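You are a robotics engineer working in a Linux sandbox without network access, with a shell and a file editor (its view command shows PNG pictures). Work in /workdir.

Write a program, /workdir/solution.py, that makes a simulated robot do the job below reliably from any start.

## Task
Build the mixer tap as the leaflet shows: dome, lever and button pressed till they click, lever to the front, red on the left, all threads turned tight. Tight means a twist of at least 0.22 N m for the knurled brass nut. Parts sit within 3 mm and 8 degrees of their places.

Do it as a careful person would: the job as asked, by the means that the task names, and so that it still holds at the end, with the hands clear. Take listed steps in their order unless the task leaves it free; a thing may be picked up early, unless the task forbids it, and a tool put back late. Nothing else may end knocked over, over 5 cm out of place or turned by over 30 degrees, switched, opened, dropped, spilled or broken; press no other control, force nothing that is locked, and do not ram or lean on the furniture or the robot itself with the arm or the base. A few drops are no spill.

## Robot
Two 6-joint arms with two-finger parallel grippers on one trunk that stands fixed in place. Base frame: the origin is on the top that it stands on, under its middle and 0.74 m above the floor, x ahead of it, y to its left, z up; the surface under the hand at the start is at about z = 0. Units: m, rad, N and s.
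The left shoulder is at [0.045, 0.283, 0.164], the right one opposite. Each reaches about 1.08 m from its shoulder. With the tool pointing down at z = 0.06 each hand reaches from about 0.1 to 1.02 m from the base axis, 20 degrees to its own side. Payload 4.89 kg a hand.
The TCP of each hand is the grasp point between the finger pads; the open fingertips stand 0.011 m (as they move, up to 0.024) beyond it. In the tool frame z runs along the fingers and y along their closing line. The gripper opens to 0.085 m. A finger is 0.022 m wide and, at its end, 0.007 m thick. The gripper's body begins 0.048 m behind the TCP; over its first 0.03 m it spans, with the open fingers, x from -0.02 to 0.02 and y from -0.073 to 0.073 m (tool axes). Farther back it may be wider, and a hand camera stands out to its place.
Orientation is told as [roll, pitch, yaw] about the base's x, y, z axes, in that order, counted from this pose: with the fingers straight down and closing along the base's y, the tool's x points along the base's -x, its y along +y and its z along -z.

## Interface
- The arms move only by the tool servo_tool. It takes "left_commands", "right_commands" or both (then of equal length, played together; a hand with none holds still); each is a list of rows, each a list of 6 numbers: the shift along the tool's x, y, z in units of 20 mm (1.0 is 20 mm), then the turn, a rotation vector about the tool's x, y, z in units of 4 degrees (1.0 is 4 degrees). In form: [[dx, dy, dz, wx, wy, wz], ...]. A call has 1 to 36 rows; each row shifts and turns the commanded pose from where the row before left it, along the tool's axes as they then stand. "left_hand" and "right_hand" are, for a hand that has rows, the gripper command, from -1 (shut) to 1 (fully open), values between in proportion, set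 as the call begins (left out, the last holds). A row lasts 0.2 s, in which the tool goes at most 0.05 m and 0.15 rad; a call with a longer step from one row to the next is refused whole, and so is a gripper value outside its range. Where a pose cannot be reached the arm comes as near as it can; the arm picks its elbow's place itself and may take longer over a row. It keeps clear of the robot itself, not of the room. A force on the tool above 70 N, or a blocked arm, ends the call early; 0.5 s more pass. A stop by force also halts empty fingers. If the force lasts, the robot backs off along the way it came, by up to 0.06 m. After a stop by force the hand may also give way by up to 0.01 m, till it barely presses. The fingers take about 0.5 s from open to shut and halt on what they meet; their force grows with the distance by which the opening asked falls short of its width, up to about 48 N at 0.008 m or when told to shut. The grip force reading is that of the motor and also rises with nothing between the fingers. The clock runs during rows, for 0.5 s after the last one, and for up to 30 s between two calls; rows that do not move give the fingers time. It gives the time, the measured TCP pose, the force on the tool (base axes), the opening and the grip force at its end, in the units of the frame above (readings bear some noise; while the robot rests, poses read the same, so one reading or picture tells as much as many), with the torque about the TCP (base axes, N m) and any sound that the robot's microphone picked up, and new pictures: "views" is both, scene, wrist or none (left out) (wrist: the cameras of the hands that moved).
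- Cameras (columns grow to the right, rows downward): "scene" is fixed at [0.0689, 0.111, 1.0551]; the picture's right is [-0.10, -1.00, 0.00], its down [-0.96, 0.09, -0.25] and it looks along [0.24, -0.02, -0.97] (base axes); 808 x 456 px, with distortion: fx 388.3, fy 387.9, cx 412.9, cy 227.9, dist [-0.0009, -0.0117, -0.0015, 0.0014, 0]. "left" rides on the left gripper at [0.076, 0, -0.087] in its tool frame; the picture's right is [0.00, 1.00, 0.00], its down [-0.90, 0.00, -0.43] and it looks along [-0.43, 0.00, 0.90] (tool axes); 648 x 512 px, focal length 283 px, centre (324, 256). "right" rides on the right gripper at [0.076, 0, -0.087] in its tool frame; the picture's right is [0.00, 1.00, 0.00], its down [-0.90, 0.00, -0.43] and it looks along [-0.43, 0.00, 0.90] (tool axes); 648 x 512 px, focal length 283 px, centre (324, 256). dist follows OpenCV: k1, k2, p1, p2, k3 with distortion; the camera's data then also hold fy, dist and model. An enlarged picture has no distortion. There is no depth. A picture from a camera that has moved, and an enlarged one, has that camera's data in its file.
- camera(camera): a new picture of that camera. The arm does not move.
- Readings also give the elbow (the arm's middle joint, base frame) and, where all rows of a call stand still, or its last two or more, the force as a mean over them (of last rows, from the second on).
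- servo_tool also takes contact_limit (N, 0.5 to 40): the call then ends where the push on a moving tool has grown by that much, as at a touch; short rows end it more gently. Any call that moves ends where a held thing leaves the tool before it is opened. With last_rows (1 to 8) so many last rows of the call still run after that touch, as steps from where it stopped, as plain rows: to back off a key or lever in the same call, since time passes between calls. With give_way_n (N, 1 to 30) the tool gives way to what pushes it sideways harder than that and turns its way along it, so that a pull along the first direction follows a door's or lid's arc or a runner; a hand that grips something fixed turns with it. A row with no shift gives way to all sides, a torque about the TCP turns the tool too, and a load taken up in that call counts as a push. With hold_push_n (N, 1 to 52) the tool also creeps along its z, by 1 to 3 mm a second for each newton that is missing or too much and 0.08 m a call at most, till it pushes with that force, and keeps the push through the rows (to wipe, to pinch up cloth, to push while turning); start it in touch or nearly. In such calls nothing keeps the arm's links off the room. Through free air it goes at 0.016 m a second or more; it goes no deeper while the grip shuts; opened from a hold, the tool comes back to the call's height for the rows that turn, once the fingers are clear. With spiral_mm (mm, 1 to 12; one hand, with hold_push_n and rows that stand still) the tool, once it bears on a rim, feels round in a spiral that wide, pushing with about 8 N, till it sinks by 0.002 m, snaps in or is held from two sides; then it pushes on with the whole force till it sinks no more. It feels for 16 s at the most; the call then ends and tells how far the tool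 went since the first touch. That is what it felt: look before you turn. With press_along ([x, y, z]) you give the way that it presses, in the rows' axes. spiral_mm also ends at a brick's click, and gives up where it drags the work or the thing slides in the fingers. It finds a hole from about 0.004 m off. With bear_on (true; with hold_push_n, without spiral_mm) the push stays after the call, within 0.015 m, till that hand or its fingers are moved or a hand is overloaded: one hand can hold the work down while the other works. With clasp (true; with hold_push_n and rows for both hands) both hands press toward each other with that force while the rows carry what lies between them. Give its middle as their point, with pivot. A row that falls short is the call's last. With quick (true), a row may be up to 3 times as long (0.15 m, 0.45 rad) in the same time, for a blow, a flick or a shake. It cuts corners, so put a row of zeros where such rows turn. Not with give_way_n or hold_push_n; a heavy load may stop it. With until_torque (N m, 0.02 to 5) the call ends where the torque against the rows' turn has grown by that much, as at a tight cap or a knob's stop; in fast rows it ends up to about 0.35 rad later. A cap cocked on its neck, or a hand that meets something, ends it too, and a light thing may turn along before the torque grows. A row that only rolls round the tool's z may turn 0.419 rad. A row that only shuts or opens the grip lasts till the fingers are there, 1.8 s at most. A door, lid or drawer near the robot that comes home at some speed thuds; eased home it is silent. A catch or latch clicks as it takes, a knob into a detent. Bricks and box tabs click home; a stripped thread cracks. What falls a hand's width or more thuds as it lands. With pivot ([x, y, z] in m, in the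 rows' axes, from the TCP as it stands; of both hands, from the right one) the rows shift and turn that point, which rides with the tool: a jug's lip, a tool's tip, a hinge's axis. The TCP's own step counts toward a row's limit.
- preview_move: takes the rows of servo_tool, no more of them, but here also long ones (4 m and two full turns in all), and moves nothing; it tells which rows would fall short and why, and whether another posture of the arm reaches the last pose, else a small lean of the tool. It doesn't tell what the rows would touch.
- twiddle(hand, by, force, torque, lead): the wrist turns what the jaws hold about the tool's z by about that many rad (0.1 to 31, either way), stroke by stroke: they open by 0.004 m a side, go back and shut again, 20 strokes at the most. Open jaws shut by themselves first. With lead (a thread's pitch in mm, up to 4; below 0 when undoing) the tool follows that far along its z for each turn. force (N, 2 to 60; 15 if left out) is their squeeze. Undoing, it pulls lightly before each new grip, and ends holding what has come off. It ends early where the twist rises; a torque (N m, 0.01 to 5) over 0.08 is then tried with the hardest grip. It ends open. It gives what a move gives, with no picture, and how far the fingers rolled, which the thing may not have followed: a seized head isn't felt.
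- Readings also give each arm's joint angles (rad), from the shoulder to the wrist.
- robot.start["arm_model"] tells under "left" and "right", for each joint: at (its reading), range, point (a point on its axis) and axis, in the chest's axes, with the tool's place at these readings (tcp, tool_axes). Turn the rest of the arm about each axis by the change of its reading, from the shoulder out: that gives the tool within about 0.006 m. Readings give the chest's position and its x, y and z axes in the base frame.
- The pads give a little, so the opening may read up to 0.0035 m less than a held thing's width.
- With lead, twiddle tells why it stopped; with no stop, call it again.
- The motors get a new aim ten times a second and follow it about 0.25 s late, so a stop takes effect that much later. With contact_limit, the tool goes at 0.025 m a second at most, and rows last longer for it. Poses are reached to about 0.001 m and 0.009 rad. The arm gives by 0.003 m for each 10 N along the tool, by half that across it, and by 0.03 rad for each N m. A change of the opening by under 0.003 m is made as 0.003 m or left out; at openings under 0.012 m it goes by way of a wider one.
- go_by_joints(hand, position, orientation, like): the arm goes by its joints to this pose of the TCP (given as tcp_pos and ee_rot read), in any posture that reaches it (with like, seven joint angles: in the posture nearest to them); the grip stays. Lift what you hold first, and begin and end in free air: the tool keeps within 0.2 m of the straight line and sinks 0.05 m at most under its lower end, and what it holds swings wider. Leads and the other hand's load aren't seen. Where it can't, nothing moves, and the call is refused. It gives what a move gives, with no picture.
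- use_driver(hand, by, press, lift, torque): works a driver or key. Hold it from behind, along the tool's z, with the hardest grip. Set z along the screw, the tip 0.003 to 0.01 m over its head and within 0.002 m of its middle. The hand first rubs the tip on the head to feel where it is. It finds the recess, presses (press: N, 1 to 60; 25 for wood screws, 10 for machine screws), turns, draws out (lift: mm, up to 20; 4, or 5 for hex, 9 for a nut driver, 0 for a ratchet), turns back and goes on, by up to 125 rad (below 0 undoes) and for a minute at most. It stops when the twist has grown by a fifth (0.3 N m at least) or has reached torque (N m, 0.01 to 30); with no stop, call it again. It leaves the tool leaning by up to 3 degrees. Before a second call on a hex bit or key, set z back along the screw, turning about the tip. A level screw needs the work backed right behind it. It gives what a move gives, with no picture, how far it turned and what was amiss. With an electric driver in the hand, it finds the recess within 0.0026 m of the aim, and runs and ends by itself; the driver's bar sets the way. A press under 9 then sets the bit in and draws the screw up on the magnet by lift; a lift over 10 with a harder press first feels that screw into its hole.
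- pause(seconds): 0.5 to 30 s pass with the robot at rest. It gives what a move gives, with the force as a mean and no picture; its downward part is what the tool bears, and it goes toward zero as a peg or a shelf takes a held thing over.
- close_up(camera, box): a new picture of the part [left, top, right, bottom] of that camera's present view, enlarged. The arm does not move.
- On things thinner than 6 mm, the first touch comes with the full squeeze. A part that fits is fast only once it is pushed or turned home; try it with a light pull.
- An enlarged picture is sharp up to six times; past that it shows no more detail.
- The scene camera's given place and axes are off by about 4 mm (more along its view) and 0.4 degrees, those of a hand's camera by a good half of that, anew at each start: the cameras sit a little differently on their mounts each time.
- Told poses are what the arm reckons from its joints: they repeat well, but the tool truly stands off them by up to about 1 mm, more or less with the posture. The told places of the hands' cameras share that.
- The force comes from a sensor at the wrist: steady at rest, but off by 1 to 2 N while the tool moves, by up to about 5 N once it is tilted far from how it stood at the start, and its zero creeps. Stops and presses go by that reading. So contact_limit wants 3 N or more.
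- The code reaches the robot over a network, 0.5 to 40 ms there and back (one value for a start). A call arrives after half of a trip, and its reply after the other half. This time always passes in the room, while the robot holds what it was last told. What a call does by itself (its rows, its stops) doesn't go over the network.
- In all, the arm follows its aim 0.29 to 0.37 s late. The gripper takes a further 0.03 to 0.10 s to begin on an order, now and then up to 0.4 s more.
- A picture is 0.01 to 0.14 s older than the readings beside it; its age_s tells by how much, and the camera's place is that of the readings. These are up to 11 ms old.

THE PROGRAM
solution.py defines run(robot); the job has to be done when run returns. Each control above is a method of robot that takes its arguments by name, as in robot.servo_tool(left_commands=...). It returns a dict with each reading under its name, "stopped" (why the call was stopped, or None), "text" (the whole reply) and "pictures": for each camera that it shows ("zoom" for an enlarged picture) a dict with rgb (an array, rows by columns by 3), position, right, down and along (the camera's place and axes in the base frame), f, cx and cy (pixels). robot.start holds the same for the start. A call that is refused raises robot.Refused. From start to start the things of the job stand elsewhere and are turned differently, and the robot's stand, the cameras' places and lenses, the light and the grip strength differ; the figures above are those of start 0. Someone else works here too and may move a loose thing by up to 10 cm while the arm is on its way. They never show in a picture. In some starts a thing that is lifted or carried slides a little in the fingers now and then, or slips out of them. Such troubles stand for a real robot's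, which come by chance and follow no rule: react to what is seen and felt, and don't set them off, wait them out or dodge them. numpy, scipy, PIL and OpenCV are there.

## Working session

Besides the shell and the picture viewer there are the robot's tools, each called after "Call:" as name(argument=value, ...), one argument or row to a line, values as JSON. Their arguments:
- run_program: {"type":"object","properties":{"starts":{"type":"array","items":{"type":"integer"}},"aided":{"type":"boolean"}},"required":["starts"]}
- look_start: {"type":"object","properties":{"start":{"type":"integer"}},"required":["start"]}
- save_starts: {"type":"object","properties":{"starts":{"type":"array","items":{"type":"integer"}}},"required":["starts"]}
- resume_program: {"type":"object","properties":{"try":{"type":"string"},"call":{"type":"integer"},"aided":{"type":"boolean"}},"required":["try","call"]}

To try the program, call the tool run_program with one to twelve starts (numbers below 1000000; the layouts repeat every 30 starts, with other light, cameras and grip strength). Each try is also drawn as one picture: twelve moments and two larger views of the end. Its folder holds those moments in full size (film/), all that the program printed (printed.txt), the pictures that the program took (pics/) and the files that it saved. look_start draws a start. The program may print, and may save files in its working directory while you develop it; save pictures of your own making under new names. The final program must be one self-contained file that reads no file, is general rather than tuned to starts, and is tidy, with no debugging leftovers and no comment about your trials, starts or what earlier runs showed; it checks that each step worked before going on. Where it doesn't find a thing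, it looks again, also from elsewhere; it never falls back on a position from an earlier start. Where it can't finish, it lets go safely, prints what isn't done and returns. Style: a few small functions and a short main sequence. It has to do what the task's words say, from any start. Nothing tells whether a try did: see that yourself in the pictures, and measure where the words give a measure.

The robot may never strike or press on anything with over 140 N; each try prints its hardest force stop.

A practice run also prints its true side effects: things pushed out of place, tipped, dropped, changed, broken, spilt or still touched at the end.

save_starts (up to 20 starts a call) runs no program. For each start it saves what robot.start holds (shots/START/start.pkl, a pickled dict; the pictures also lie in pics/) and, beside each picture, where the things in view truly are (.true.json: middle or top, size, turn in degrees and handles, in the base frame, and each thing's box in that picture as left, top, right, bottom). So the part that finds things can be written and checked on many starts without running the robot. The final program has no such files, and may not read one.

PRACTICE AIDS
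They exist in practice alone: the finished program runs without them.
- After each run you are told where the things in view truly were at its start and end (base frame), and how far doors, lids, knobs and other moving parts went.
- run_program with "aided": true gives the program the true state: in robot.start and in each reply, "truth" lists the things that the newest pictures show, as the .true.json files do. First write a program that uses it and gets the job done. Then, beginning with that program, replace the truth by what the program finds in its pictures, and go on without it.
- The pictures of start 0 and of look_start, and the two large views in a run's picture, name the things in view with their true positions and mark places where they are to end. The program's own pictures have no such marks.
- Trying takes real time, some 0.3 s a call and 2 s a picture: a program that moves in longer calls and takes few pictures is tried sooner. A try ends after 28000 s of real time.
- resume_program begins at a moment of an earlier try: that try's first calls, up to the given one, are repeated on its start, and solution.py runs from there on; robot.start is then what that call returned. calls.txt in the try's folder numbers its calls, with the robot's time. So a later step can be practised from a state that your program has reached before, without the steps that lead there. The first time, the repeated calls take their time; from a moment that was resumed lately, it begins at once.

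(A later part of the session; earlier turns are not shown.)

View /tmp/m.png

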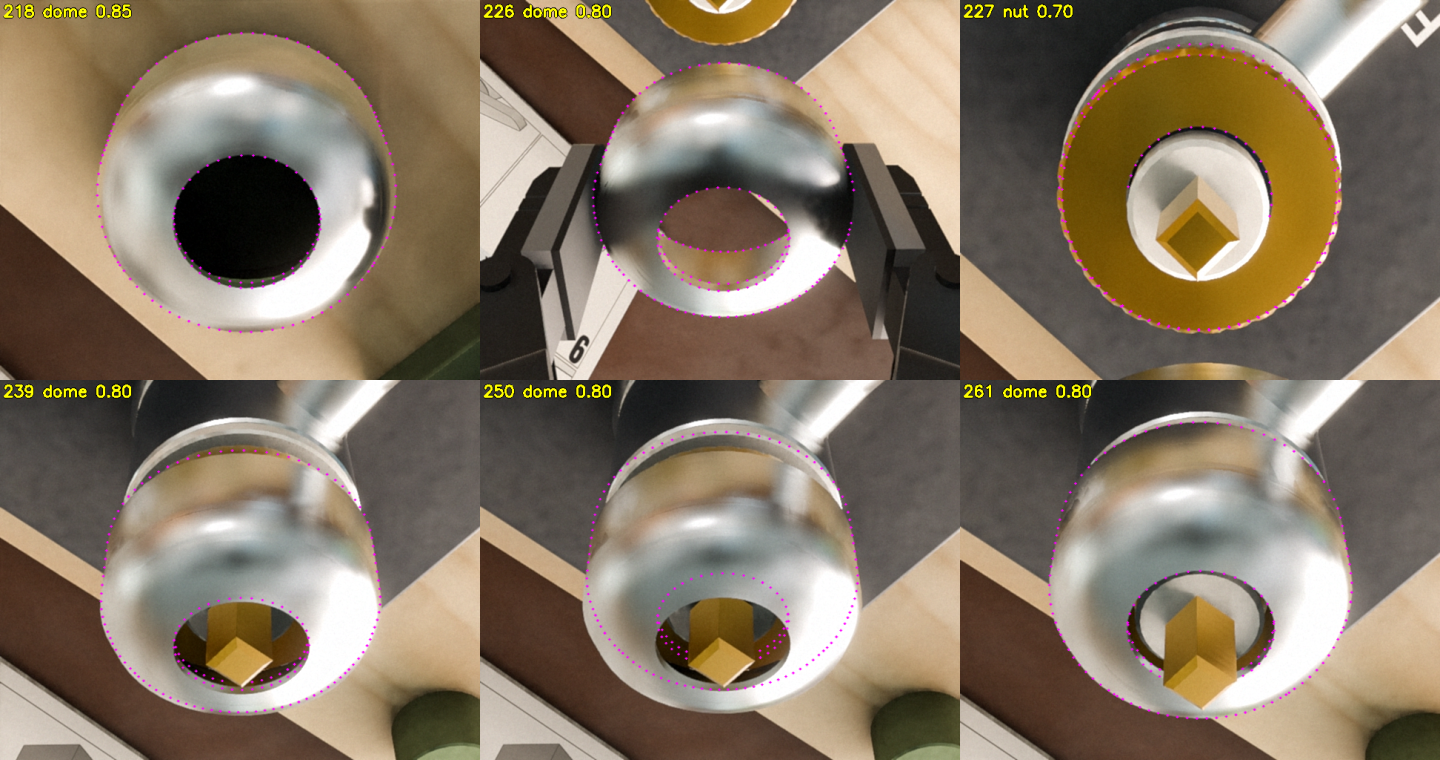

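```bash
cd /workdir && ls src dev && wc -l src/* && cat src/a*.py src/b*.py
```

```text
dev:
H.pkl
addon.py
ed.py
eng.py
fk.py
g1.py
g2.py
g3.py
geo_m.py
land.py
lib0.py
meas.py
meas2.py
meas3.py
meas4.py
mk.sh
mont.py
off.py
resume.py
rs.py
sim.py
simlie.py
snaps.py
src_v23
src_v24
src_v26
src_v28
src_v31
src_v37
sum.sh
t1.py
x_drop.py
x_holders.py
x_setup.py
x_swing.py

src:
a_geometry.py
b_kit.py
c_vision.py
d_arm.py
e_bench.py
f_plan.py
g_job.py
  170 src/a_geometry.py
  107 src/b_kit.py
  195 src/c_vision.py
  207 src/d_arm.py
  181 src/e_bench.py
  127 src/f_plan.py
  511 src/g_job.py
 1498 total
"""Builds the mixer tap of the leaflet.

Every part is a small 3-D model whose edges are fitted to the hand cameras' pictures: on the bench,
in the fingers and on the tap. One loop per part looks at its state and does the next thing: find it,
pick it up, pass it to the other hand if it lies the wrong way, put it on, press or screw it home.
"""
import contextlib
import copy
import functools
import itertools
from dataclasses import dataclass

import cv2
import numpy as np
from scipy.optimize import least_squares
from scipy.spatial import cKDTree
from scipy.spatial.transform import Rotation

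MM, DEG = 0.001, np.pi / 180
X, Y, Z = np.eye(3)


class Trouble(Exception):
    """A step did not work out."""


# ---------------------------------------------------------------- poses (4 x 4 matrices)

def pose(position=(0, 0, 0), axes=np.eye(3)):
    T = np.eye(4)
    T[:3, :3], T[:3, 3] = axes, position
    return T


def turn(vector):
    return Rotation.from_rotvec(vector).as_matrix()


def turn_of(T):
    return Rotation.from_matrix(T[:3, :3]).as_rotvec()


def shift(x=0, y=0, z=0):
    """A shift given in mm."""
    return pose(np.array([x, y, z]) * MM)


def spin(axis, degrees):
    return pose(axes=turn(axis * degrees * DEG))


def inv(T):
    return pose(-T[:3, 3] @ T[:3, :3], T[:3, :3].T)


def apply(T, points):
    return np.asarray(points) @ T[:3, :3].T + T[:3, 3]


def unit(v):
    return v / (np.linalg.norm(v, axis=-1, keepdims=True) + 1e-12)


def angle(a, b):
    return np.degrees(np.arccos(np.clip(unit(a) @ unit(b), -1, 1)))


def apart(A, B):
    return np.linalg.norm(A[:3, 3] - B[:3, 3])


def turned(A, B, degrees=25):
    """Whether two poses clearly differ in attitude."""
    return np.linalg.norm(turn_of(inv(A) @ B)) > degrees * DEG


DOWN = spin(Y, 180)


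# ---------------------------------------------------------------- shapes (given in mm)

def lathe(*profile, n=40, arc=(0, 360), at=(0, 0)):
    """Rings of a turned body; the profile (radius, height) runs up the outside."""
    a = np.linspace(*arc, n + 1) * DEG
    return np.array([np.c_[at[0] + r * np.cos(a), at[1] + r * np.sin(a), np.full(n + 1, z)] for r, z in profile])


def capped(rings):
    ends = rings[[0, -1], :-1].mean(1, keepdims=True) + 0 * rings[0]
    return np.array([ends[0], *rings, ends[1]])


def bar(*sections):
    """Rings of a bar along x, through sections (x, y range, z range)."""
    return capped(np.array([[(x, y[j], z[k]) for j, k in ((1, 0), (1, 1), (0, 1), (0, 0), (1, 0))]
                            for x, y, z in sections], float))


def block(x, y, z):
    return bar((x[0], y, z), (x[1], y, z))


def pipe(radius, *path):
    """Rings of a pipe along a path of (x, z) points."""
    path = np.array([(x, 0, z) for x, z in path], float)
    a = np.linspace(0, 360, 21)[:, None] * DEG
    return capped(np.array([p + radius * (np.cos(a) * Y + np.sin(a) * np.cross(t, Y))
                            for p, t in zip(path, unit(np.gradient(path, axis=0)))]))


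def spaced(count):
    """For runs of count[i] samples: the run of each sample, and its number in that run."""
    run = np.repeat(np.arange(len(count)), count)
    return run, np.arange(len(run)) - (np.cumsum(count) - count)[run]


def surface_points(quads, step):
    """Points at most step apart all over the quads."""
    sides = np.linalg.norm(quads - np.roll(quads, -1, 1), axis=2)
    n = np.maximum(np.ceil(np.maximum(sides[:, :2], sides[:, 2:]) / step), 1).astype(int)
    i, k = spaced((n + 1).prod(1))
    u, v = (np.c_[k % (n[i, 0] + 1), k // (n[i, 0] + 1)] / n[i]).T[..., None]
    a, b, c, d = quads[i].transpose(1, 0, 2)
    points = (1 - v) * (a + u * (b - a)) + v * (d + u * (c - d))
    return points[np.unique(np.round(points / (step / 4)), axis=0, return_index=True)[1]]


class Shape:
    """A rigid thing's surface, with samples of its edges, of its coloured faces and of all of it."""

    def __init__(self, *plain, step=3, **coloured):
        quads, edges = {}, []
        for colour, pieces in [(None, plain), *coloured.items()]:
            for g in (rings * MM for rings in pieces):
                q = np.stack([g[:-1, :-1], g[:-1, 1:], g[1:, 1:], g[1:, :-1]], 2)
                n = unit(np.cross(q[:, :, 2] - q[:, :, 0], q[:, :, 3] - q[:, :, 1]))
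                round_edges = np.stack([q[:, :, 0], q[:, :, 1], n, np.roll(n, 1, 0)], 2)
                edges.append(round_edges[0 if np.allclose(g[0], g[-1]) else 1:].reshape(-1, 4, 3))
                edges.append(np.stack([q[:, :, 0], q[:, :, 3], n, np.roll(n, 1, 1)], 2).reshape(-1, 4, 3))
                quads.setdefault(colour, []).extend(q.reshape(-1, 4, 3))
        faces, edges = np.concatenate(list(quads.values())), np.concatenate(edges)
        self.triangles = np.concatenate([faces[:, [0, 1, 2]], faces[:, [0, 2, 3]]])
        self.cloud = surface_points(faces, min(step + 1, 8) * MM)
        self.spots = {colour: np.mean(quads[colour], axis=1) for colour in coloured}
        span = edges[:, 1] - edges[:, 0]
        length = np.linalg.norm(span, axis=1)
        count = np.ceil(length / (step * MM) - 1e-6).astype(int)
        i, k = spaced(count)
        self.points, self.tangents = edges[i, 0] + ((k + 0.5) / count[i])[:, None] * span[i], unit(span[i])
        self.normals, self.lengths = edges[i, 2:], length[i] / count[i]
        self.sharp = (self.normals[:, 0] * self.normals[:, 1]).sum(1) < 0.85
        self.middle = self.points.mean(0)
        self.radius = np.linalg.norm(self.cloud - self.middle, axis=1).max()


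def hidden(points, eye, things):
    """Which points lie behind any of the things, each a (shape, pose), as seen from eye."""
    if not len(points):
        return np.zeros(0, bool)
    rays = points - eye - 0.6 * MM * unit(points - eye)
    ahead, *sides = np.linalg.svd(rays.mean(0)[None])[2]
    ahead, sides = ahead * np.sign(rays.mean(0) @ ahead), np.r_[sides, -np.array(sides)]
    walls = (rays @ sides.T / (rays @ ahead)[:, None]).max(0)[:, None] * ahead - sides
    t = np.concatenate([apply(T, shape.triangles.reshape(-1, 3)) for shape, T in things]) - eye
    t = t.reshape(-1, 3, 3)[(t @ walls.T > 0).reshape(-1, 3, 4).any(1).all(1)]
    normals = np.cross(np.roll(t, -1, 1), np.roll(t, -2, 1))
    volume = (normals[:, 0] * t[:, 0]).sum(1)
    front = volume < -1e-14
    weights = (normals[front] / volume[front, None, None]).astype(np.float32) @ rays.T.astype(np.float32)
    return ((weights.min(1) > 0) & (weights.sum(1) > 1)).any(0)


# ---------------------------------------------------------------- the kit (mm, degrees)
# A part's frame has its origin at the foot of its axis; built in, z is up and -x is the front.
# The board's frame lies on the table, under the tap's axis.

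@dataclass
class Grip:
    """Where the fingers can close on a part: along y of a frame that may be turned by yaws about its z."""
    frame: np.ndarray
    width: float
    depth: float                # how far the fingertips go past the frame's origin
    yaws: tuple = tuple(range(0, 360, 15))
    floor: float = -np.inf      # no corner of a finger may be lower in the part's frame


@dataclass(eq=False)
class Part:
    name: str
    shape: Shape
    home: tuple                 # its holder on the board
    entry: float                # height of its foot as it first meets the tap
    seat: float                 # ... and when it is home
    top: tuple                  # opening of the fingertips that press it home, and the height they press at
    grips: list                 # the first is for building
    rests: tuple = ((0, 0), (45, 0), (90, 0), (135, 0), (180, 0))       # ways it can lie: turns about its x and its y
    keyed: bool = False         # goes on one way round only
    rolls: int = 1              # turns about its axis that look much alike
    clicks: bool = False
    mate: str = 'column'        # what it is aimed at

    @property
    def long(self):
        return self.shape.radius > 50 * MM


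def peg(at, radius, top, *disc):
    """A holder's peg, on a disc (radius, height) if it has one."""
    foot = [(disc[0], 15), disc, (radius, disc[1])] if disc else [(radius, 15)]
    return lathe((0, 15), *foot, (radius, top), (0, top), n=24, at=at)


def glide_ring(name, home, seat):
    shape = Shape(lathe((22.2, 0), (26.5, 0), (27.1, 0.6), (27.1, 3.4), (26.5, 4), (22.2, 4), (21.15, 2.9),
                        (21.15, 1.1), (22.2, 0)))
    return Part(name, shape, home, entry=129, seat=seat, top=(46, 4), grips=[Grip(shift(z=2), 54, 5)],
                rests=((0, 0), (40, 0)))


BOARD = Shape(block((-195, 105), (-310, 310), (0, 15)), block((-70, 70), (-80, 80), (15, 53)), step=8)
COLUMN = Shape(lathe((0, 53), (21, 53), (21, 128), (20, 129), (18.7, 129), (17.85, 128), (17.85, 95), (0, 95)))
HOLDERS = Shape(peg((-130, 135), 20, 26, 24, 21), peg((-45, 255), 19.5, 32, 23, 27), peg((-135, 255), 19.5, 32, 23, 27),
                peg((67, 165), 20, 45), peg((-73, 166), 7.5, 45), peg((-35, -150), 18.5, 23, 23, 19),
                peg((60, -150), 22.6, 23, 26.8, 19), peg((55, -255), 3.7, 29, 16.6, 21),
                block((-142, -118), (-257, -233), (15, 27)), block((-157, -103), (-162, -108), (15, 23)),
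                lathe((18.4, 23.1), (18.4, 23.2), (18.3, 23.2), n=24, at=(-130, -135)),
                *(block(x, y, (15, 27)) for x in ((-80, -45), (45, 80)) for y in ((-90, -55), (55, 90))), step=4)
LEAFLET = Shape(bar((0, (-210, 210), (0, 3)), (130, (-210, 210), (258, 265))), step=10)
HALF_BUTTON = (4.9, 5.3), (9.04, 5.3), (9.04, 12.4), (7.83, 14), (0, 14)
HANDLE = shift(-40, 0, 20.1) @ spin(Y, 100.7)

PARTS = [
    Part('base ring',
         Shape(lathe((22.2, 0), (29, 0), (29, 7.4), (27, 10), (22.2, 10), (21.2, 9), (21.2, 1), (22.2, 0))),
         home=(-130, 135, 21), entry=129, seat=53, top=(46, 10), grips=[Grip(shift(z=4), 58, 6)]),
    glide_ring('lower glide ring', home=(-45, 255, 27), seat=63),
    Part('spout',
         Shape(lathe((22.5, 0), (26.3, 0), (27, 0.7), (27, 43.3), (26.3, 44), (22.5, 44), (21.2, 42.7), (21.2, 1.3),
                     (22.5, 0)),
               pipe(10, (-24, 22), (-40, 22), (-46, 23.3), (-132, 56.3), (-140, 57.5), (-146, 54.5), (-149, 48),
                    (-149, 31))),
         home=(67, 165, 15), entry=129, seat=67, top=(46, 44), keyed=True,
         grips=[Grip(shift(z=38), 54, 5, (90, 270)), Grip(shift(-62, 0, 29.4) @ spin(Y, 111), 20, 9)],
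         rests=((0, 0), (0, -12), (0, -23), (88, 0), (-88, 0), (108, 0), (-108, 0), (180, -12))),
    glide_ring('upper glide ring', home=(-135, 255, 27), seat=111),
    Part('cartridge',
         Shape(lathe((12, 33), (12, 43), (11, 44), (0, 44)),
               lathe((6.36, 43), (6.36, 60.7), (4.7, 62), (0, 62), n=4, arc=(45, 405)),
               blue=[lathe((0, 0), (16.5, 0), (17.5, 1), (17.5, 34), (12, 34), (0, 34))],
               red=[block((-20.5, -17.4), (-2.4, 2.4), (27, 34))]),
         home=(-130, -135, 15), entry=129, seat=95, top=(0, 62), keyed=True, rolls=8, rests=((0, 0), (90, 0)),
         grips=[Grip(shift(z=54), 9, 8, (0, 90, 180, 270)), Grip(shift(z=14), 35, 13)]),
    Part('nut',
         Shape(lathe((21.7, 0), (24.25, 0), (24.95, 1), (24.95, 13.8), (24.25, 15), (12.8, 15), (12.8, 12), (20.7, 12),
                     (20.7, 1), (21.7, 0))),
         home=(-35, -150, 19), entry=129, seat=117.5, top=(34, 15), grips=[Grip(shift(z=7.5), 49.5, 6)]),
    Part('dome',
         Shape(lathe((26, 0), (28.5, 0), (28.5, 15.5), (27.2, 19), (25, 22), (20, 24.8), (13.4, 25.4), (13.4, 23.4),
                     (22, 22), (26, 15), (26, 0))),
         home=(60, -150, 19), entry=132.5, seat=116.5, top=(28, 25), clicks=True, mate='nut',
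         grips=[Grip(shift(z=8), 57, 6.5)]),
    Part('lever',
         Shape(lathe((0, 0), (20.45, 0), (21.85, 1.3), (21.85, 20.5), (21.25, 22.4), (19.15, 24), (5.1, 24), (5.1, 18),
                     (0, 18)),
               bar((-93, (-8, 8), (27.3, 33)), (-15, (-10.5, 10.5), (12, 19)))),
         home=(55, -255, 21), entry=157, seat=146, top=(0, 24), keyed=True, clicks=True, mate='cartridge',
         grips=[Grip(shift(z=12), 44, 7, (0, 180, 20, -20, 160, 200, 40, -40, 140, 220)),
                Grip(HANDLE, 19.5, 6, (0, 180)), Grip(HANDLE, 6.6, 9, (90, 270))],
         rests=((0, 0), (0, -18), (180, 8), (90, 0), (-90, 0))),
    Part('button',
         Shape(lathe((0, 0), (3.6, 0), (4.8, 2.2), (4.8, 5.3), (4.9, 5.3), n=24),
               *(block((-r, r), (-0.01, 0.01), (z, z + 0.02)) for r, z in ((9, 5.28), (7.8, 14))), step=1.5,
               red=[lathe(*HALF_BUTTON, n=12, arc=(0, 180))], blue=[lathe(*HALF_BUTTON, n=12, arc=(180, 360))]),
         home=(-130, -245, 22), entry=169, seat=164, top=(0, 14), keyed=True, rolls=8, clicks=True, mate='lever',
         grips=[Grip(shift(z=9), 18, 3.5, floor=3.6), Grip(shift(z=2.5), 9.6, 2.3)]),
]
SPOUT, NUT = PARTS[2], PARTS[5]
```

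```bash
cd /workdir && cat src/f*.py src/g*.py
```

```text
# ---------------------------------------------------------------- planning

STANDOFF = shift(z=-70)     # from a grasp back to where the hand looks before it
WALL = 0.64                 # from the board's middle to the wall at the table's left end


@dataclass(eq=False)
class Grasp:
    tool: np.ndarray        # in the part's frame
    width: float
    opening: float
    for_building: bool
    cost: float


@functools.lru_cache(1)
def grasps(part):
    """For each way to close on the part, its variants: the deepest, most central and widest first."""
    ways = []
    for grip in part.grips:
        for yaw, lean in itertools.product(grip.yaws, range(-168, 181, 12)):
            for_building = grip is part.grips[0] and abs(lean) <= 36
            T = grip.frame @ spin(Z, yaw) @ spin(Y, lean) @ DOWN @ shift(z=grip.depth - tip(grip.width))
            side = np.sign(lean) * (1 if for_building else -1)
            variants = [Grasp(T @ shift(side * aside, 0, -less), grip.width, grip.width + slack, for_building,
                              4 * less + 1.5 * aside + 12 - slack + 0.5 * abs(lean) * for_building)
                        for less in np.arange(0, grip.depth - 0.5) for aside in (0, 4.5, 9) for slack in (12, 6)]
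            if for_building:
                corners = hand_corners(grip.width)
                variants = [grasp for grasp in variants if apply(grasp.tool, corners)[:, 2].min() > grip.floor * MM]
            ways.append(sorted(variants, key=lambda grasp: grasp.cost))
    return [variants for variants in ways if variants]


@functools.cache
def fits_round(part, grasp):
    """Whether the open and the shut hand touch the part with nothing but the pads."""
    cloud = part.shape.cloud
    return not (hand_hits(cloud, grasp.tool, grasp.opening, 1) or hand_hits(cloud, grasp.tool, grasp.width + 2, 0))


def second_grasps(part, held, width):
    """The grasps for building that leave room for a hand that holds the part so."""
    def leaves_room(grasp):
        return not any(hand_hits(hand, grasp.tool @ shift(z=-back), grasp.opening, 3) for back in (0, 25, 50))

    hand = apply(inv(held), hand_shape(width + 8).cloud)
    chosen = (next((grasp for grasp in variants[:12] if leaves_room(grasp) and fits_round(part, grasp)), None)
              for variants in grasps(part) if variants[0].for_building)
    return [grasp for grasp in chosen if grasp]


class Space:
    """What an arm has to keep clear of: the bench's things, the wall and the other hand."""

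    def __init__(self, bench, but=None, more=()):
        self.bench, self.wall, self.things = bench, bench.board[1, 3] + WALL, [*bench.things(but), *more]
        self.points = np.concatenate([apply(T, shape.cloud) for shape, T in self.things])
        self.tree = cKDTree(self.points)

    def near(self, points, margin):
        return points[:, 2].min() < margin or self.tree.query(points, distance_upper_bound=margin)[0].min() < margin

    def blocks(self, tool, width, margin, load=None):
        """Whether the hand, or its load (points in the tool frame), comes within margin (mm) of anything."""
        corners = apply(tool, hand_corners(width))
        return (self.bench.above_floor(corners).min() < 0.3 * margin * MM or corners[:, 1].max() > self.wall - 0.02
                or hand_hits(self.points, tool, width, margin)
                or load is not None and self.near(apply(tool, load), margin * MM))

    def grasp_of(self, part, T, variants, margin=2):
        """The first of the variants with room for the hand; only if need be, its tips touch what the part lies on."""
        def has_room(grasp, width, *backs):
            return not any(self.blocks(T @ grasp.tool @ shift(z=-back), width, margin) for back in backs)

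        touching = None
        for grasp in variants:
            if (has_room(grasp, grasp.width, 1.2) and has_room(grasp, grasp.opening, 1, 15, 30, 50, 70)
                    and fits_round(part, grasp)):
                if has_room(grasp, grasp.width, -0.3):
                    return grasp
                touching = touching or grasp
        return touching

    def reach(self, arm, poses, joints):
        """The joint angles after the poses, if the arm's links stay clear."""
        last, links = arm.track(poses, joints) or (None, None)
        outmost = max(self.wall - 0.085, arm.chain(joints)[0][:, 1].max() + 0.005)
        return None if last is None or self.near(links, 0.065) or links[:, 1].max() > outmost else last

    def route(self, arm, start, joints, goal, width, load=None):
        """Up, across and down, no higher than need be: the poses and the last joint angles, or None."""
        low, high = sorted((start[2, 3], goal[2, 3]))
        for height in np.arange(min(low + 0.04, high), high + 0.25, 0.025):
            a, b = (pose((*T[:2, 3], max(height, T[2, 3])), T[:3, :3]) for T in (start, goal))
            up, down = line(start, a), line(b, goal)
            for long_way in (False, True):
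                across = line(a, b, long_way=long_way)
                last = self.reach(arm, up + across + down, joints)
                if last is None:
                    continue
                if any(self.blocks(T, width, 12, load) for T in across):
                    break
                return None if any(self.blocks(T, width, 2, load) for T in down) else (up + across + down, last)


def awkwardness(arm, tool):
    """How unwelcome a pose is to an arm; endless where its wrist would come too near its own base or flip over."""
    x, y, _ = apply(tool, (0, 0, -0.242)) - arm.base
    heading = np.arctan2(y, x) + arm.sign * np.arcsin(min(1, 0.134 / np.hypot(x, y)))
    if np.hypot(x, y) < 0.22 or abs(tool[1, 2] * np.cos(heading) - tool[0, 2] * np.sin(heading)) > 0.95:
        return np.inf
    roll = np.degrees(swing_and_yaw(tool)[3]) + 40 * arm.sign
    return angle(tool[:3, 2], -Z) + 0.1 * abs((roll + 180) % 360 - 180) + 150 * max(0, -arm.sign * tool[1, 3])


def seat_tools(arm, part, board, held):
    """The hand's poses with the held part home, the handiest first."""
    yaws = (0,) if part.keyed else range(0, 360, 30)
    tools = [board @ shift(z=part.seat) @ spin(Z, yaw) @ inv(held) for yaw in yaws]
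    return sorted(tools, key=lambda tool: awkwardness(arm, tool) + 10 * np.linalg.norm(turn_of(tool @ inv(arm.aim))))


def load_of(part, held):
    return apply(held, part.shape.cloud[::3])


# ---------------------------------------------------------------- the job

def pointing(yaw, lean=0):
    return spin(Z, yaw) @ spin(Y, lean) @ DOWN


class Job:
    def __init__(self, robot):
        self.robot, self.arms = robot, (Arm(robot, 'left'), Arm(robot, 'right'))
        self.bench, self.random = Bench(board=shift(340), leaflet=shift(490)), np.random.default_rng(0)
        self.built, self.backdrops = [], {}     # backdrops: where each arm's first overview shows fixed edges
        self.troubles, self.misses, self.checked = 0, 0, []     # misses: searches in vain; checked: their leads
        self.efforts, self.fast = 0, False      # presses or turns spent on the newest part, and whether they took

    # ------------------------------------------------ getting about

    def other(self, arm):
        return self.arms[arm is self.arms[0]]

    def holder(self, part):
        return next((arm for arm in self.arms if arm.part is part), None)

    def space(self, arm, but=None):
        other = self.other(arm)
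        load = [(other.part.shape, other.tool @ other.held)] if other.part not in (None, but) else []
        return Space(self.bench, but, [(hand_shape(other.opening), other.tool), *load])

    def route(self, arm, goal, width=None):
        load = load_of(arm.part, arm.held) if arm.part else None
        return self.space(arm).route(arm, arm.aim, arm.joints, goal, max(width or 0, arm.opening), load)

    def travel(self, arm, *goals, width=None):
        """Goes to the first of the goals that there is a clear way to."""
        for goal in goals:
            route = self.route(arm, goal, width)
            if route and arm.can_follow(route[0]):
                return arm.go(route[0], width)
        raise Trouble(f'no clear way for the {arm.side} arm')

    def park(self, arm):
        goals = [shift(x, 330 * arm.sign, z) @ DOWN for x, z in ((450, 350), (400, 300), (500, 420))]
        try:
            if all(apart(arm.tool, goal) > 0.01 for goal in goals):
                self.travel(arm, *goals)
        except Trouble:
            arm.unwind(goals[0][:3, 3])

    # ------------------------------------------------ looking

    def find_bench(self):
        """Finds the board and the leaflet behind it."""
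        for again, arm in enumerate(self.arms * 3):
            self.park(self.other(arm))
            self.travel(arm, shift(360 + 20 * again, 80 * arm.sign, 420) @ pointing(0, 8 - 3 * again), width=85)
            views = [arm.view(self.robot.camera(camera=arm.side)['pictures'][arm.side])]
            board, quality = best(fit(BOARD, shift(340), views, (130, 150, 0, 0, 12), effort=k) for k in (2, 3))
            leaflet, seen = best(fit(LEAFLET, board @ shift(150), views, (45, 170, 0, 0, 12), effort=k) for k in (2, 3))
            if min(quality, seen) > SEEN:
                self.bench = Bench(board, leaflet)
                return
        raise Trouble('the board and the leaflet were not found')

    def calibrate(self, arm):
        """Finds how the camera sits on the hand, from several looks at the column's top; gives where that is."""
        top, cameras, seen = apply(self.bench.board, (0, 0, 0.129)), [], []
        self.park(self.other(arm))
        for yaw, lean, at in ((70, -25, (0, 0, 85)), (10, 0, (30, 0, 50)), (-30, 22, (30, 25, 100)),
                              (-90, -25, (0, -20, 85)), (-150, 0, (0, 0, 70))):
            self.travel(arm, *(pose(top) @ pointing(yaw * arm.sign, k * lean) @ inv(shift(*at)) for k in (1, 0.5, 0)),
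                        width=85)
            view = arm.view(arm.picture(top[None], border=32))
            T, quality = fit(COLUMN, self.bench.board, [view], (7, 7, 5, 0.3, 0), effort=2)
            if quality > SEEN:
                cameras.append(view.camera)
                seen.append(apply(inv(view.camera) @ T, (0, 0, 0.129)))
        if len(seen) < 3:
            raise Trouble(f'the {arm.side} camera does not show the column')

        def errors(x):
            misses = np.array([apply(inv(T @ pose(x[:3], turn(x[3:6]))), x[6:]) for T in cameras]) - seen
            return np.r_[np.ravel(misses / (0.25, 0.25, 0.5)), x[:3] / 2.5, x[3:6] / 4, (x[8] - 0.129) / 0.7] / MM

        x = least_squares(errors, np.r_[np.zeros(6), top], x_scale=MM, loss='soft_l1', f_scale=2).x
        arm.mount = arm.mount @ pose(x[:3], turn(x[3:6]))
        return x[6:] - (0, 0, 0.129)

    def set_up(self):
        self.find_bench()
        self.bench.board[:3, 3] = np.mean([self.calibrate(arm) for arm in self.arms], axis=0)
        self.bench.places = {part: self.bench.home(part) for part in PARTS}
        for arm, top in zip(self.arms, self.survey()):
            bare = top.without([(part.shape, T) for part, T in self.bench.places.items()])
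            self.backdrops[arm] = np.uint8(np.linalg.norm(bare.field(1.5), axis=2) > 0.3)

    def overview(self, arm):
        """An overhead view from this arm's side; after a search in vain, from another place."""
        places = np.roll(((360, 110, 400, 0, 12), (290, 130, 380, 10, 28), (420, 220, 380, -25, 15)), -self.misses, 0)
        self.park(self.other(arm))
        self.travel(arm, *(shift(x, y * arm.sign, z) @ pointing(yaw * arm.sign, lean) for x, y, z, yaw, lean in places),
                    width=85)
        whole = self.robot.camera(camera=arm.side)['pictures'][arm.side]
        height, width = whole['rgb'].shape[:2]
        tiles = [arm.zoom(width * x, height * y, width * (x + 0.36), height * (y + 0.52))
                 for x in (0, 0.32, 0.64) for y in (0, 0.48)]
        top = overhead(arm.view(picture) for picture in (whole, *tiles))
        if arm in self.backdrops and not self.misses:
            top.known = self.backdrops[arm]
        return top

    def survey(self, but=None):
        """Checks where the loose parts are and searches for those that have moved; gives the overhead views."""
        tops = [self.overview(arm) for arm in self.arms]
        bench, loose = self.bench, [part for part in PARTS if part not in (*self.built, but)]
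        if SPOUT in self.built:
            bench.places[SPOUT], _ = best(fit(SPOUT.shape, bench.seat(SPOUT, yaw), tops, (1, 1, 1, 0, 3), bench.things(SPOUT))
                                          for yaw in range(-120, 121, 5))
        for part in [part for part in loose if part in bench.places]:
            if fit(part.shape, bench.places[part], tops, (2, 2, 1, 1, 2 * part.keyed), bench.things(part))[1] < SEEN:
                bench.forget(part)
        for part in [part for part in loose if part not in bench.places]:
            T, quality = search(part, bench, tops, [bench.former[part]])[0]
            if quality > 1.2 * SEEN:
                bench.places[part], _ = fit_part(part, T, tops, (1, 1, 1, 2, 2 * part.keyed), bench.things())
        return tops

    def close_views(self, part, T):
        """Enlarged views, from two sides, of a place where the part may be."""
        middle, radius = apply(T, part.shape.middle), part.shape.radius / MM
        for arm in sorted(self.arms, key=lambda arm: -arm.sign * middle[1]):
            views = []
            self.park(self.other(arm))
            for yaws in ((-100, -70, -130, -160), (20, 50, -10, 80)):
                goals = [pose(middle) @ pointing(yaw * arm.sign, lean) @ shift(z=-back - radius / 2)
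                         for back in (100, 160) for lean in (-10, 15) for yaw in yaws]
                with contextlib.suppress(Trouble):
                    self.travel(arm, *(goal for goal in goals if awkwardness(arm, goal) < np.inf), width=85)
                    views.append(arm.view(arm.picture(middle[None], border=radius + 18)))
            if views:
                break
        return views

    def find(self, part):
        """Looks all over the bench for a lost part, then closely at the likeliest places."""
        def promise(lead):
            return lead[1] - 0.15 * sum(apart(lead[0], T) < 0.02 for T in self.checked)

        bench, tops = self.bench, self.survey(but=part)
        hunches = [bench.former[part], bench.home(part),
                   *(bench.board @ shift(z=z) for z in np.arange(part.seat + 4, part.entry + 4, 24))]
        for lead, _ in sorted(search(part, bench, tops, hunches), key=promise, reverse=True)[:5]:
            self.checked.append(lead)
            views = self.close_views(part, lead)
            T, quality = identify(part, lead, bench, views) if views else (lead, 0)
            if quality > SEEN:
                bench.places[part], self.misses = T, 0
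                return
        self.misses += 1
        raise Trouble('it is not to be seen')
< truncated lines 288-346 >
..., None)
        joints = space.reach(arm, onward, joints) if way else None
        if joints is not None and grasp.for_building:
            goal = shift(z=part.entry - part.seat + 25) @ seat_tools(arm, part, self.bench.board, held)[0]
            _, joints = space.route(arm, lifted, joints, goal, grasp.width, load_of(part, held)) or (None, None)
        if joints is not None and not self.holder(part):
            self.park(self.other(arm))
        if joints is not None and arm.can_follow(way + onward):
            arm.go(way, grasp.opening)
            return True

    def take(self, arm, part, T, grasp):
        """From the standoff: moves in and shuts the fingers."""
        tool = T @ grasp.tool
        arm.go(line(arm.aim, tool @ shift(z=-35)), grasp.opening)
        if not arm.feel(tool, limit=8) or apart(arm.tool, tool) < 1.5 * MM:
            arm.grip(0)
        if abs(arm.opening - grasp.width + 1) > 3.5:
            arm.grip(grasp.opening)
            arm.go(line(arm.aim, tool @ STANDOFF))
            raise Trouble('the fingers missed it')
        arm.part, arm.width, arm.held, arm.tries = part, grasp.width, inv(arm.tool) @ T, 0

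    def put_back(self, arm):
        """Sets the held part down: on its holder, or else beside the board, upright or as the hand holds it."""
        part, bench = arm.part, self.bench
        beside, yaws = bench.board @ shift(30, 380 * arm.sign), (0, 90, -90, 180)
        places = [*(T @ spin(Z, yaw) for T in (bench.home(part), beside) for yaw in yaws[:1 if part.long else 4]),
                  *(bench.laid_down(part, beside @ pointing(yaw) @ arm.held) for yaw in yaws)]
        tools = [T @ inv(arm.held) for T in places]
        self.park(self.other(arm))
        self.travel(arm, *(shift(z=40) @ tool for tool in tools if angle(tool[:3, 2], -Z) < 55))
        arm.feel(shift(z=-41) @ arm.aim, limit=5)
        bench.places[part] = arm.tool @ arm.held
        arm.let_go()
        arm.withdraw(40)

    # ------------------------------------------------ passing it from hand to hand

    def meetings(self, giver):
        """Poses of the giving hand, with the grasp for the other one, the handiest first."""
        def strain(arm, T):
            return awkwardness(arm, T) ** 2 / 60 + 30 * abs(T[0, 2]) + 150 * max(0, arm.sign * T[1, 2])

        taker, seconds, options = self.other(giver), second_grasps(giver.part, giver.held, giver.width), []
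        for at, side, lean, roll in itertools.product(((0, 0, 260), (-60, 0, 330)), (0, 25, -25, 45, -45),
                                                      (15, 45, 70, 90), range(0, 360, 30)):
            tool = spin(Z, side) @ spin(X, -lean * giver.sign) @ pointing(roll)
            tool = pose(self.bench.board[:3, 3]) @ shift(*at) @ pose(-apply(tool, giver.held[:3, 3])) @ tool
            own = strain(giver, tool) + 100 * tool[2, 3]
            options += [(own + strain(taker, tool @ giver.held @ grasp.tool) + 4 * grasp.cost, tool, grasp)
                        for grasp in seconds if own < np.inf]
        return [option[1:] for option in sorted(options, key=lambda option: option[0])[:200] if option[0] < np.inf]

    def hand_over(self, giver):
        """The other hand takes the part the right way round."""
        part, taker = giver.part, self.other(giver)
        self.park(taker)
        self.look_in_hand(giver)
        for tool, grasp in self.meetings(giver):
            route = self.route(giver, tool)
            if route and self.route(taker, tool @ giver.held @ grasp.tool @ STANDOFF) and giver.can_follow(route[0]):
                giver.go(route[0])
                if self.approach(taker, part, giver.tool @ giver.held, grasp):
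                    break
        else:
            raise Trouble('the hands cannot meet')
        expected = giver.tool @ giver.held
        T = self.look(taker, part, expected)
        if apart(T @ grasp.tool, expected @ grasp.tool) > 3.5 * MM or turned(T, expected, 10):
            giver.held = inv(giver.tool) @ T
            raise Trouble('it sits differently in the fingers than it seemed')
        self.take(taker, part, T, grasp)
        giver.let_go()
        giver.go(line(giver.aim, giver.aim @ STANDOFF))

    # ------------------------------------------------ putting it on

    def mate(self, part):
        """The shape and pose of what a part is aimed at."""
        mate = next((other for other in PARTS if other.name == part.mate), None)
        if not mate:
            return COLUMN, self.bench.board
        return mate.shape, self.bench.seat(mate, self.bench.yaw(mate))

    def bring_over(self, arm):
        """Carries the part to beside and above the tap, where the camera sees past it to the mate."""
        def blindness(tool):
            return round(8 * hidden(apply(inv(tool), rim), arm.mount[:3, 3], blinds).mean())

        part, (shape, T) = arm.part, self.mate(arm.part)
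        rim = apply(T, shape.points[shape.points[:, 2] > shape.points[:, 2].max() - 0.002])
        blinds = (part.shape, arm.held), (hand_shape(arm.opening), np.eye(4))
        self.park(self.other(arm))
        for seated in seat_tools(arm, part, self.bench.board, arm.held):
            asides = np.array([(-25, 0), (-40, 0), (-25, 30), (-25, -30), (-55, 0), (-40, 45), (-40, -45)])
            tools = [shift(x, y, part.entry - part.seat + 45) @ seated for x, y in asides @ unit(seated[:2, :2].T)]
            for tool in sorted(tools, key=blindness):
                route = self.route(arm, tool)
                if route and arm.can_follow(route[0] + line(tool, seated)):
                    return arm.go(route[0])
        raise Trouble('the hand cannot bring it to the tap')

    def aim_at_tap(self, arm):
        """Looks at the held part and at its mate; gives the hand's pose with the part home."""
        part, (shape, T) = arm.part, self.mate(arm.part)
        self.look_in_hand(arm)
        others = [thing for thing in self.bench.things() if thing[0] is not shape]
        T, quality = fit(shape, T, self.views_of(arm, shape, T), (4, 4, 1.5, 0.3, 3 * (shape is not COLUMN)),
                         [*others, (part.shape, arm.tool @ arm.held)], effort=2)
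        if quality < 0.8 * SEEN:
            raise Trouble(f'the {part.mate} is not to be seen')
        axis = apply(T, (0, 0, shape.cloud[:, 2].max()))[:2]
        if shape is COLUMN:
            self.bench.board[:2, 3] = axis
        seat = pose((*axis, self.bench.board[2, 3]), turn(turn_of(T)[2] * Z)) @ shift(z=part.seat)
        if not part.keyed:
            seat = seat @ spin(Z, turn_of(inv(seat) @ arm.tool @ arm.held)[2] / DEG)
        return seat @ inv(arm.held)

    def put_on(self, arm):
        """Brings the part down on the tap as far as the fingers can take it, and lets go."""
        def height():
            return apply(inv(self.bench.board), (arm.tool @ arm.held)[:3, 3])[2] / MM

        def at(z):
            return shift(z=z - part.seat) @ seated

        self.bring_over(arm)
        part, seated, space = arm.part, self.aim_at_tap(arm), Space(self.bench)
        self.start_afresh()
        self.travel(arm, at(part.entry + 25))
        arm.go(line(arm.aim, at(part.entry + 4), step=15))
        unloaded = arm.force
        if arm.feel(at(max(part.entry - 5, part.seat)), limit=7, step=1.5) and height() > part.entry - 2:
            arm.push(10, spiral_mm=3)
            if height() > part.entry - 2:
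                arm.withdraw(25)
                raise Trouble('it does not go on')
            seated = shift(z=part.seat - height()) @ arm.aim
        lowest = next((z for z in np.arange(part.seat - 5, part.entry)
                       if not space.blocks(at(max(z, part.seat)), arm.width, 1)), part.entry)
        if lowest < height():
            arm.feel(at(lowest), limit=8 if part is NUT else 18, step=3)
        arm.ease_off(unloaded)
        self.bench.places[part] = arm.tool @ arm.held
        arm.let_go()
        arm.withdraw(max(30, part.entry - height() + 10))

    # ------------------------------------------------ making it fast

    def inspect(self, arm, part):
        """Looks at a part on the tap; gives how far (mm) it stands above its seat."""
        bench, at = self.bench, self.bench.board @ shift(z=max(part.seat + part.top[1] / 2, 95))
        self.travel(arm, *(at @ pointing(yaw * arm.sign, -15) @ shift(z=-105) for yaw in (-40, -80, 0)), width=70)
        seat = bench.seat(part, bench.yaw(part))
        proud = max((bench.forget(part) - seat)[2, 3] / MM, 0)
        views = self.views_of(arm, part.shape, shift(z=proud / 2) @ seat, border=8 + proud / 2)
        T, quality = best(fit(part.shape, shift(z=z) @ seat, views, (1.5, 1.5, 1.2, 1.5, 12 * part.keyed), bench.things())
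                          for z in np.arange(0, proud + 2, 2))
        if quality < SEEN:
            raise Trouble('it does not sit on the tap')
        bench.places[part] = T
        return (T - seat)[2, 3] / MM

    def upright_over(self, arm, part, height):
        """The pose of a hand pointing straight down with its TCP height (mm) over the part's foot."""
        return pose(self.bench.places[part][:3, 3]) @ shift(z=height) @ pointing(-40 * arm.sign)

    def press(self, arm, part):
        """Presses the part home with the fingertips, no harder than it takes."""
        def proud():
            return (arm.tool - self.bench.board)[2, 3] / MM - tip(arm.opening) - top - part.seat

        opening, top = part.top
        touching, clear = self.upright_over(arm, part, top + tip(opening)), max(30, 150 - part.seat - top)
        self.travel(arm, shift(z=clear) @ touching, width=opening)
        arm.go(line(arm.aim, shift(z=5) @ touching))
        arm.feel(shift(z=-4) @ touching, limit=5, step=2)
        clicks = arm.clicks
        for newtons in (20, 35, 52):
            arm.push(newtons, rows=8)
            if arm.clicks > clicks if part.clicks else proud() < 0.7:
                break
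        self.bench.places[part][2, 3] = self.bench.board[2, 3] + (part.seat + max(0, proud())) * MM
        arm.withdraw(clear)
        return not part.clicks

    def screw_tight(self, arm, part):
        """Turns the nut down till the twist says that it is tight; a second time, undoes it by a turn first."""
        grip = part.grips[0]
        tool = self.upright_over(arm, part, grip.frame[2, 3] / MM - grip.depth + 2 + tip(grip.width))
        self.travel(arm, shift(z=40) @ tool, width=grip.width + 12)
        arm.feel(tool, limit=8)
        if self.efforts > 1:
            arm.note(self.robot.twiddle(hand=arm.side, by=-6.3, force=60, lead=-1.5))
        for _ in range(4):
            stopped = arm.note(self.robot.twiddle(hand=arm.side, by=12, force=30, torque=0.4, lead=1.5))['stopped']
            if stopped:
                break
        arm.withdraw(45)
        return 'twist' in str(stopped)

    def swing_to_front(self, part):
        """Takes the spout by its pipe and swivels it till it points to the front."""
        yaw, at = self.bench.yaw(part), shift(-125, 0, 54 + tip(20) - 8)
        for arm, roll, lean in itertools.product(self.arms, (0, 180), (0, -20, 20)):
            way = [self.bench.seat(part, k * yaw) @ at @ pointing(roll, lean) for k in np.linspace(1, 0, 2 + int(abs(yaw) / 3))]
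            self.park(self.other(arm))
            route, space = self.route(arm, way[0] @ STANDOFF, 40), self.space(arm, but=part)
            if route and not any(space.blocks(T, 40, 3) for T in way) and arm.can_follow(route[0] + way):
                arm.go(route[0], 40)
                arm.feel(way[0], limit=8)
                arm.grip(0)
                arm.follow(way, contact_limit=25)
                arm.grip(40)
                return arm.go(line(arm.aim, arm.aim @ STANDOFF))

    def start_afresh(self):
        self.efforts, self.fast = 0, False
        for arm in self.arms:
            arm.clicks = 0

    def secure(self, part):
        """Gives True if a part on the tap is home; else presses or screws it down, or takes it off again."""
        arm = min(self.arms, key=lambda arm: apart(arm.tool, self.bench.places[part]))
        self.park(self.other(arm))
        proud, clicked = self.inspect(arm, part), part.clicks and any(arm.clicks for arm in self.arms)
        askew = part.keyed and abs(self.bench.yaw(part)) > (7.5 if clicked else 5)
        fast = self.fast or clicked and self.efforts
        if not askew and (proud < 3 if fast else proud < 1.8 and not part.clicks and part is not NUT):
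            return True
        if askew or self.efforts >= 2 and part is not NUT:
            return self.pick_up(part)
        self.efforts += 1
        self.fast = (self.screw_tight if part is NUT else self.press)(arm, part)

    # ------------------------------------------------ one part from wherever it is to its place

    def advance(self, part):
        """Does the next thing that the part needs; gives True once it is home."""
        arm, T = self.holder(part), self.bench.places.get(part)
        if arm:
            arm.tries += 1
            from_above = angle(arm.held[:3, 2], -Z) < 45 and arm.width == part.grips[0].width
            return (self.put_back if arm.tries % 3 == 0 else self.put_on if from_above else self.hand_over)(arm)
        if T is None:
            return self.find(part)
        return self.secure(part) if self.bench.on_tap(part, T) else self.pick_up(part)

    def build(self, part):
        self.troubles, self.checked = 0, []
        self.start_afresh()
        for _ in itertools.takewhile(lambda step: self.misses < 6, range(30)):
            try:
                if self.advance(part):
                    return self.built.append(part)
            except (Trouble, self.robot.Refused) as trouble:
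                print(f'{part.name}: {trouble}')
                self.troubles += 1
        raise Trouble(f'the {part.name} could not be fitted')

    def check_spout(self):
        """The spout swivels, so it may have been turned since it went on."""
        for _ in range(4):
            self.survey()
            if abs(self.bench.yaw(SPOUT)) < 4:
                return
            self.swing_to_front(SPOUT)
        raise Trouble('the spout does not point to the front')

    def finish(self):
        """Sets down whatever a hand still holds and takes both hands clear."""
        for arm in sorted(self.arms, key=lambda arm: bool(arm.part)):
            try:
                if arm.part:
                    self.put_back(arm)
                self.park(arm)
            except (Trouble, self.robot.Refused) as trouble:
                print(f'The {arm.side} hand stays where it is: {trouble}')


def run(robot):
    job = Job(robot)
    try:
        job.set_up()
        for part in PARTS:
            job.build(part)
        job.check_spout()
        print('The tap is built.')
    except (Trouble, robot.Refused) as trouble:
        print(f'Stopped: {trouble}. Not done:', ', '.join(part.name for part in PARTS if part not in job.built))
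    job.finish()
```

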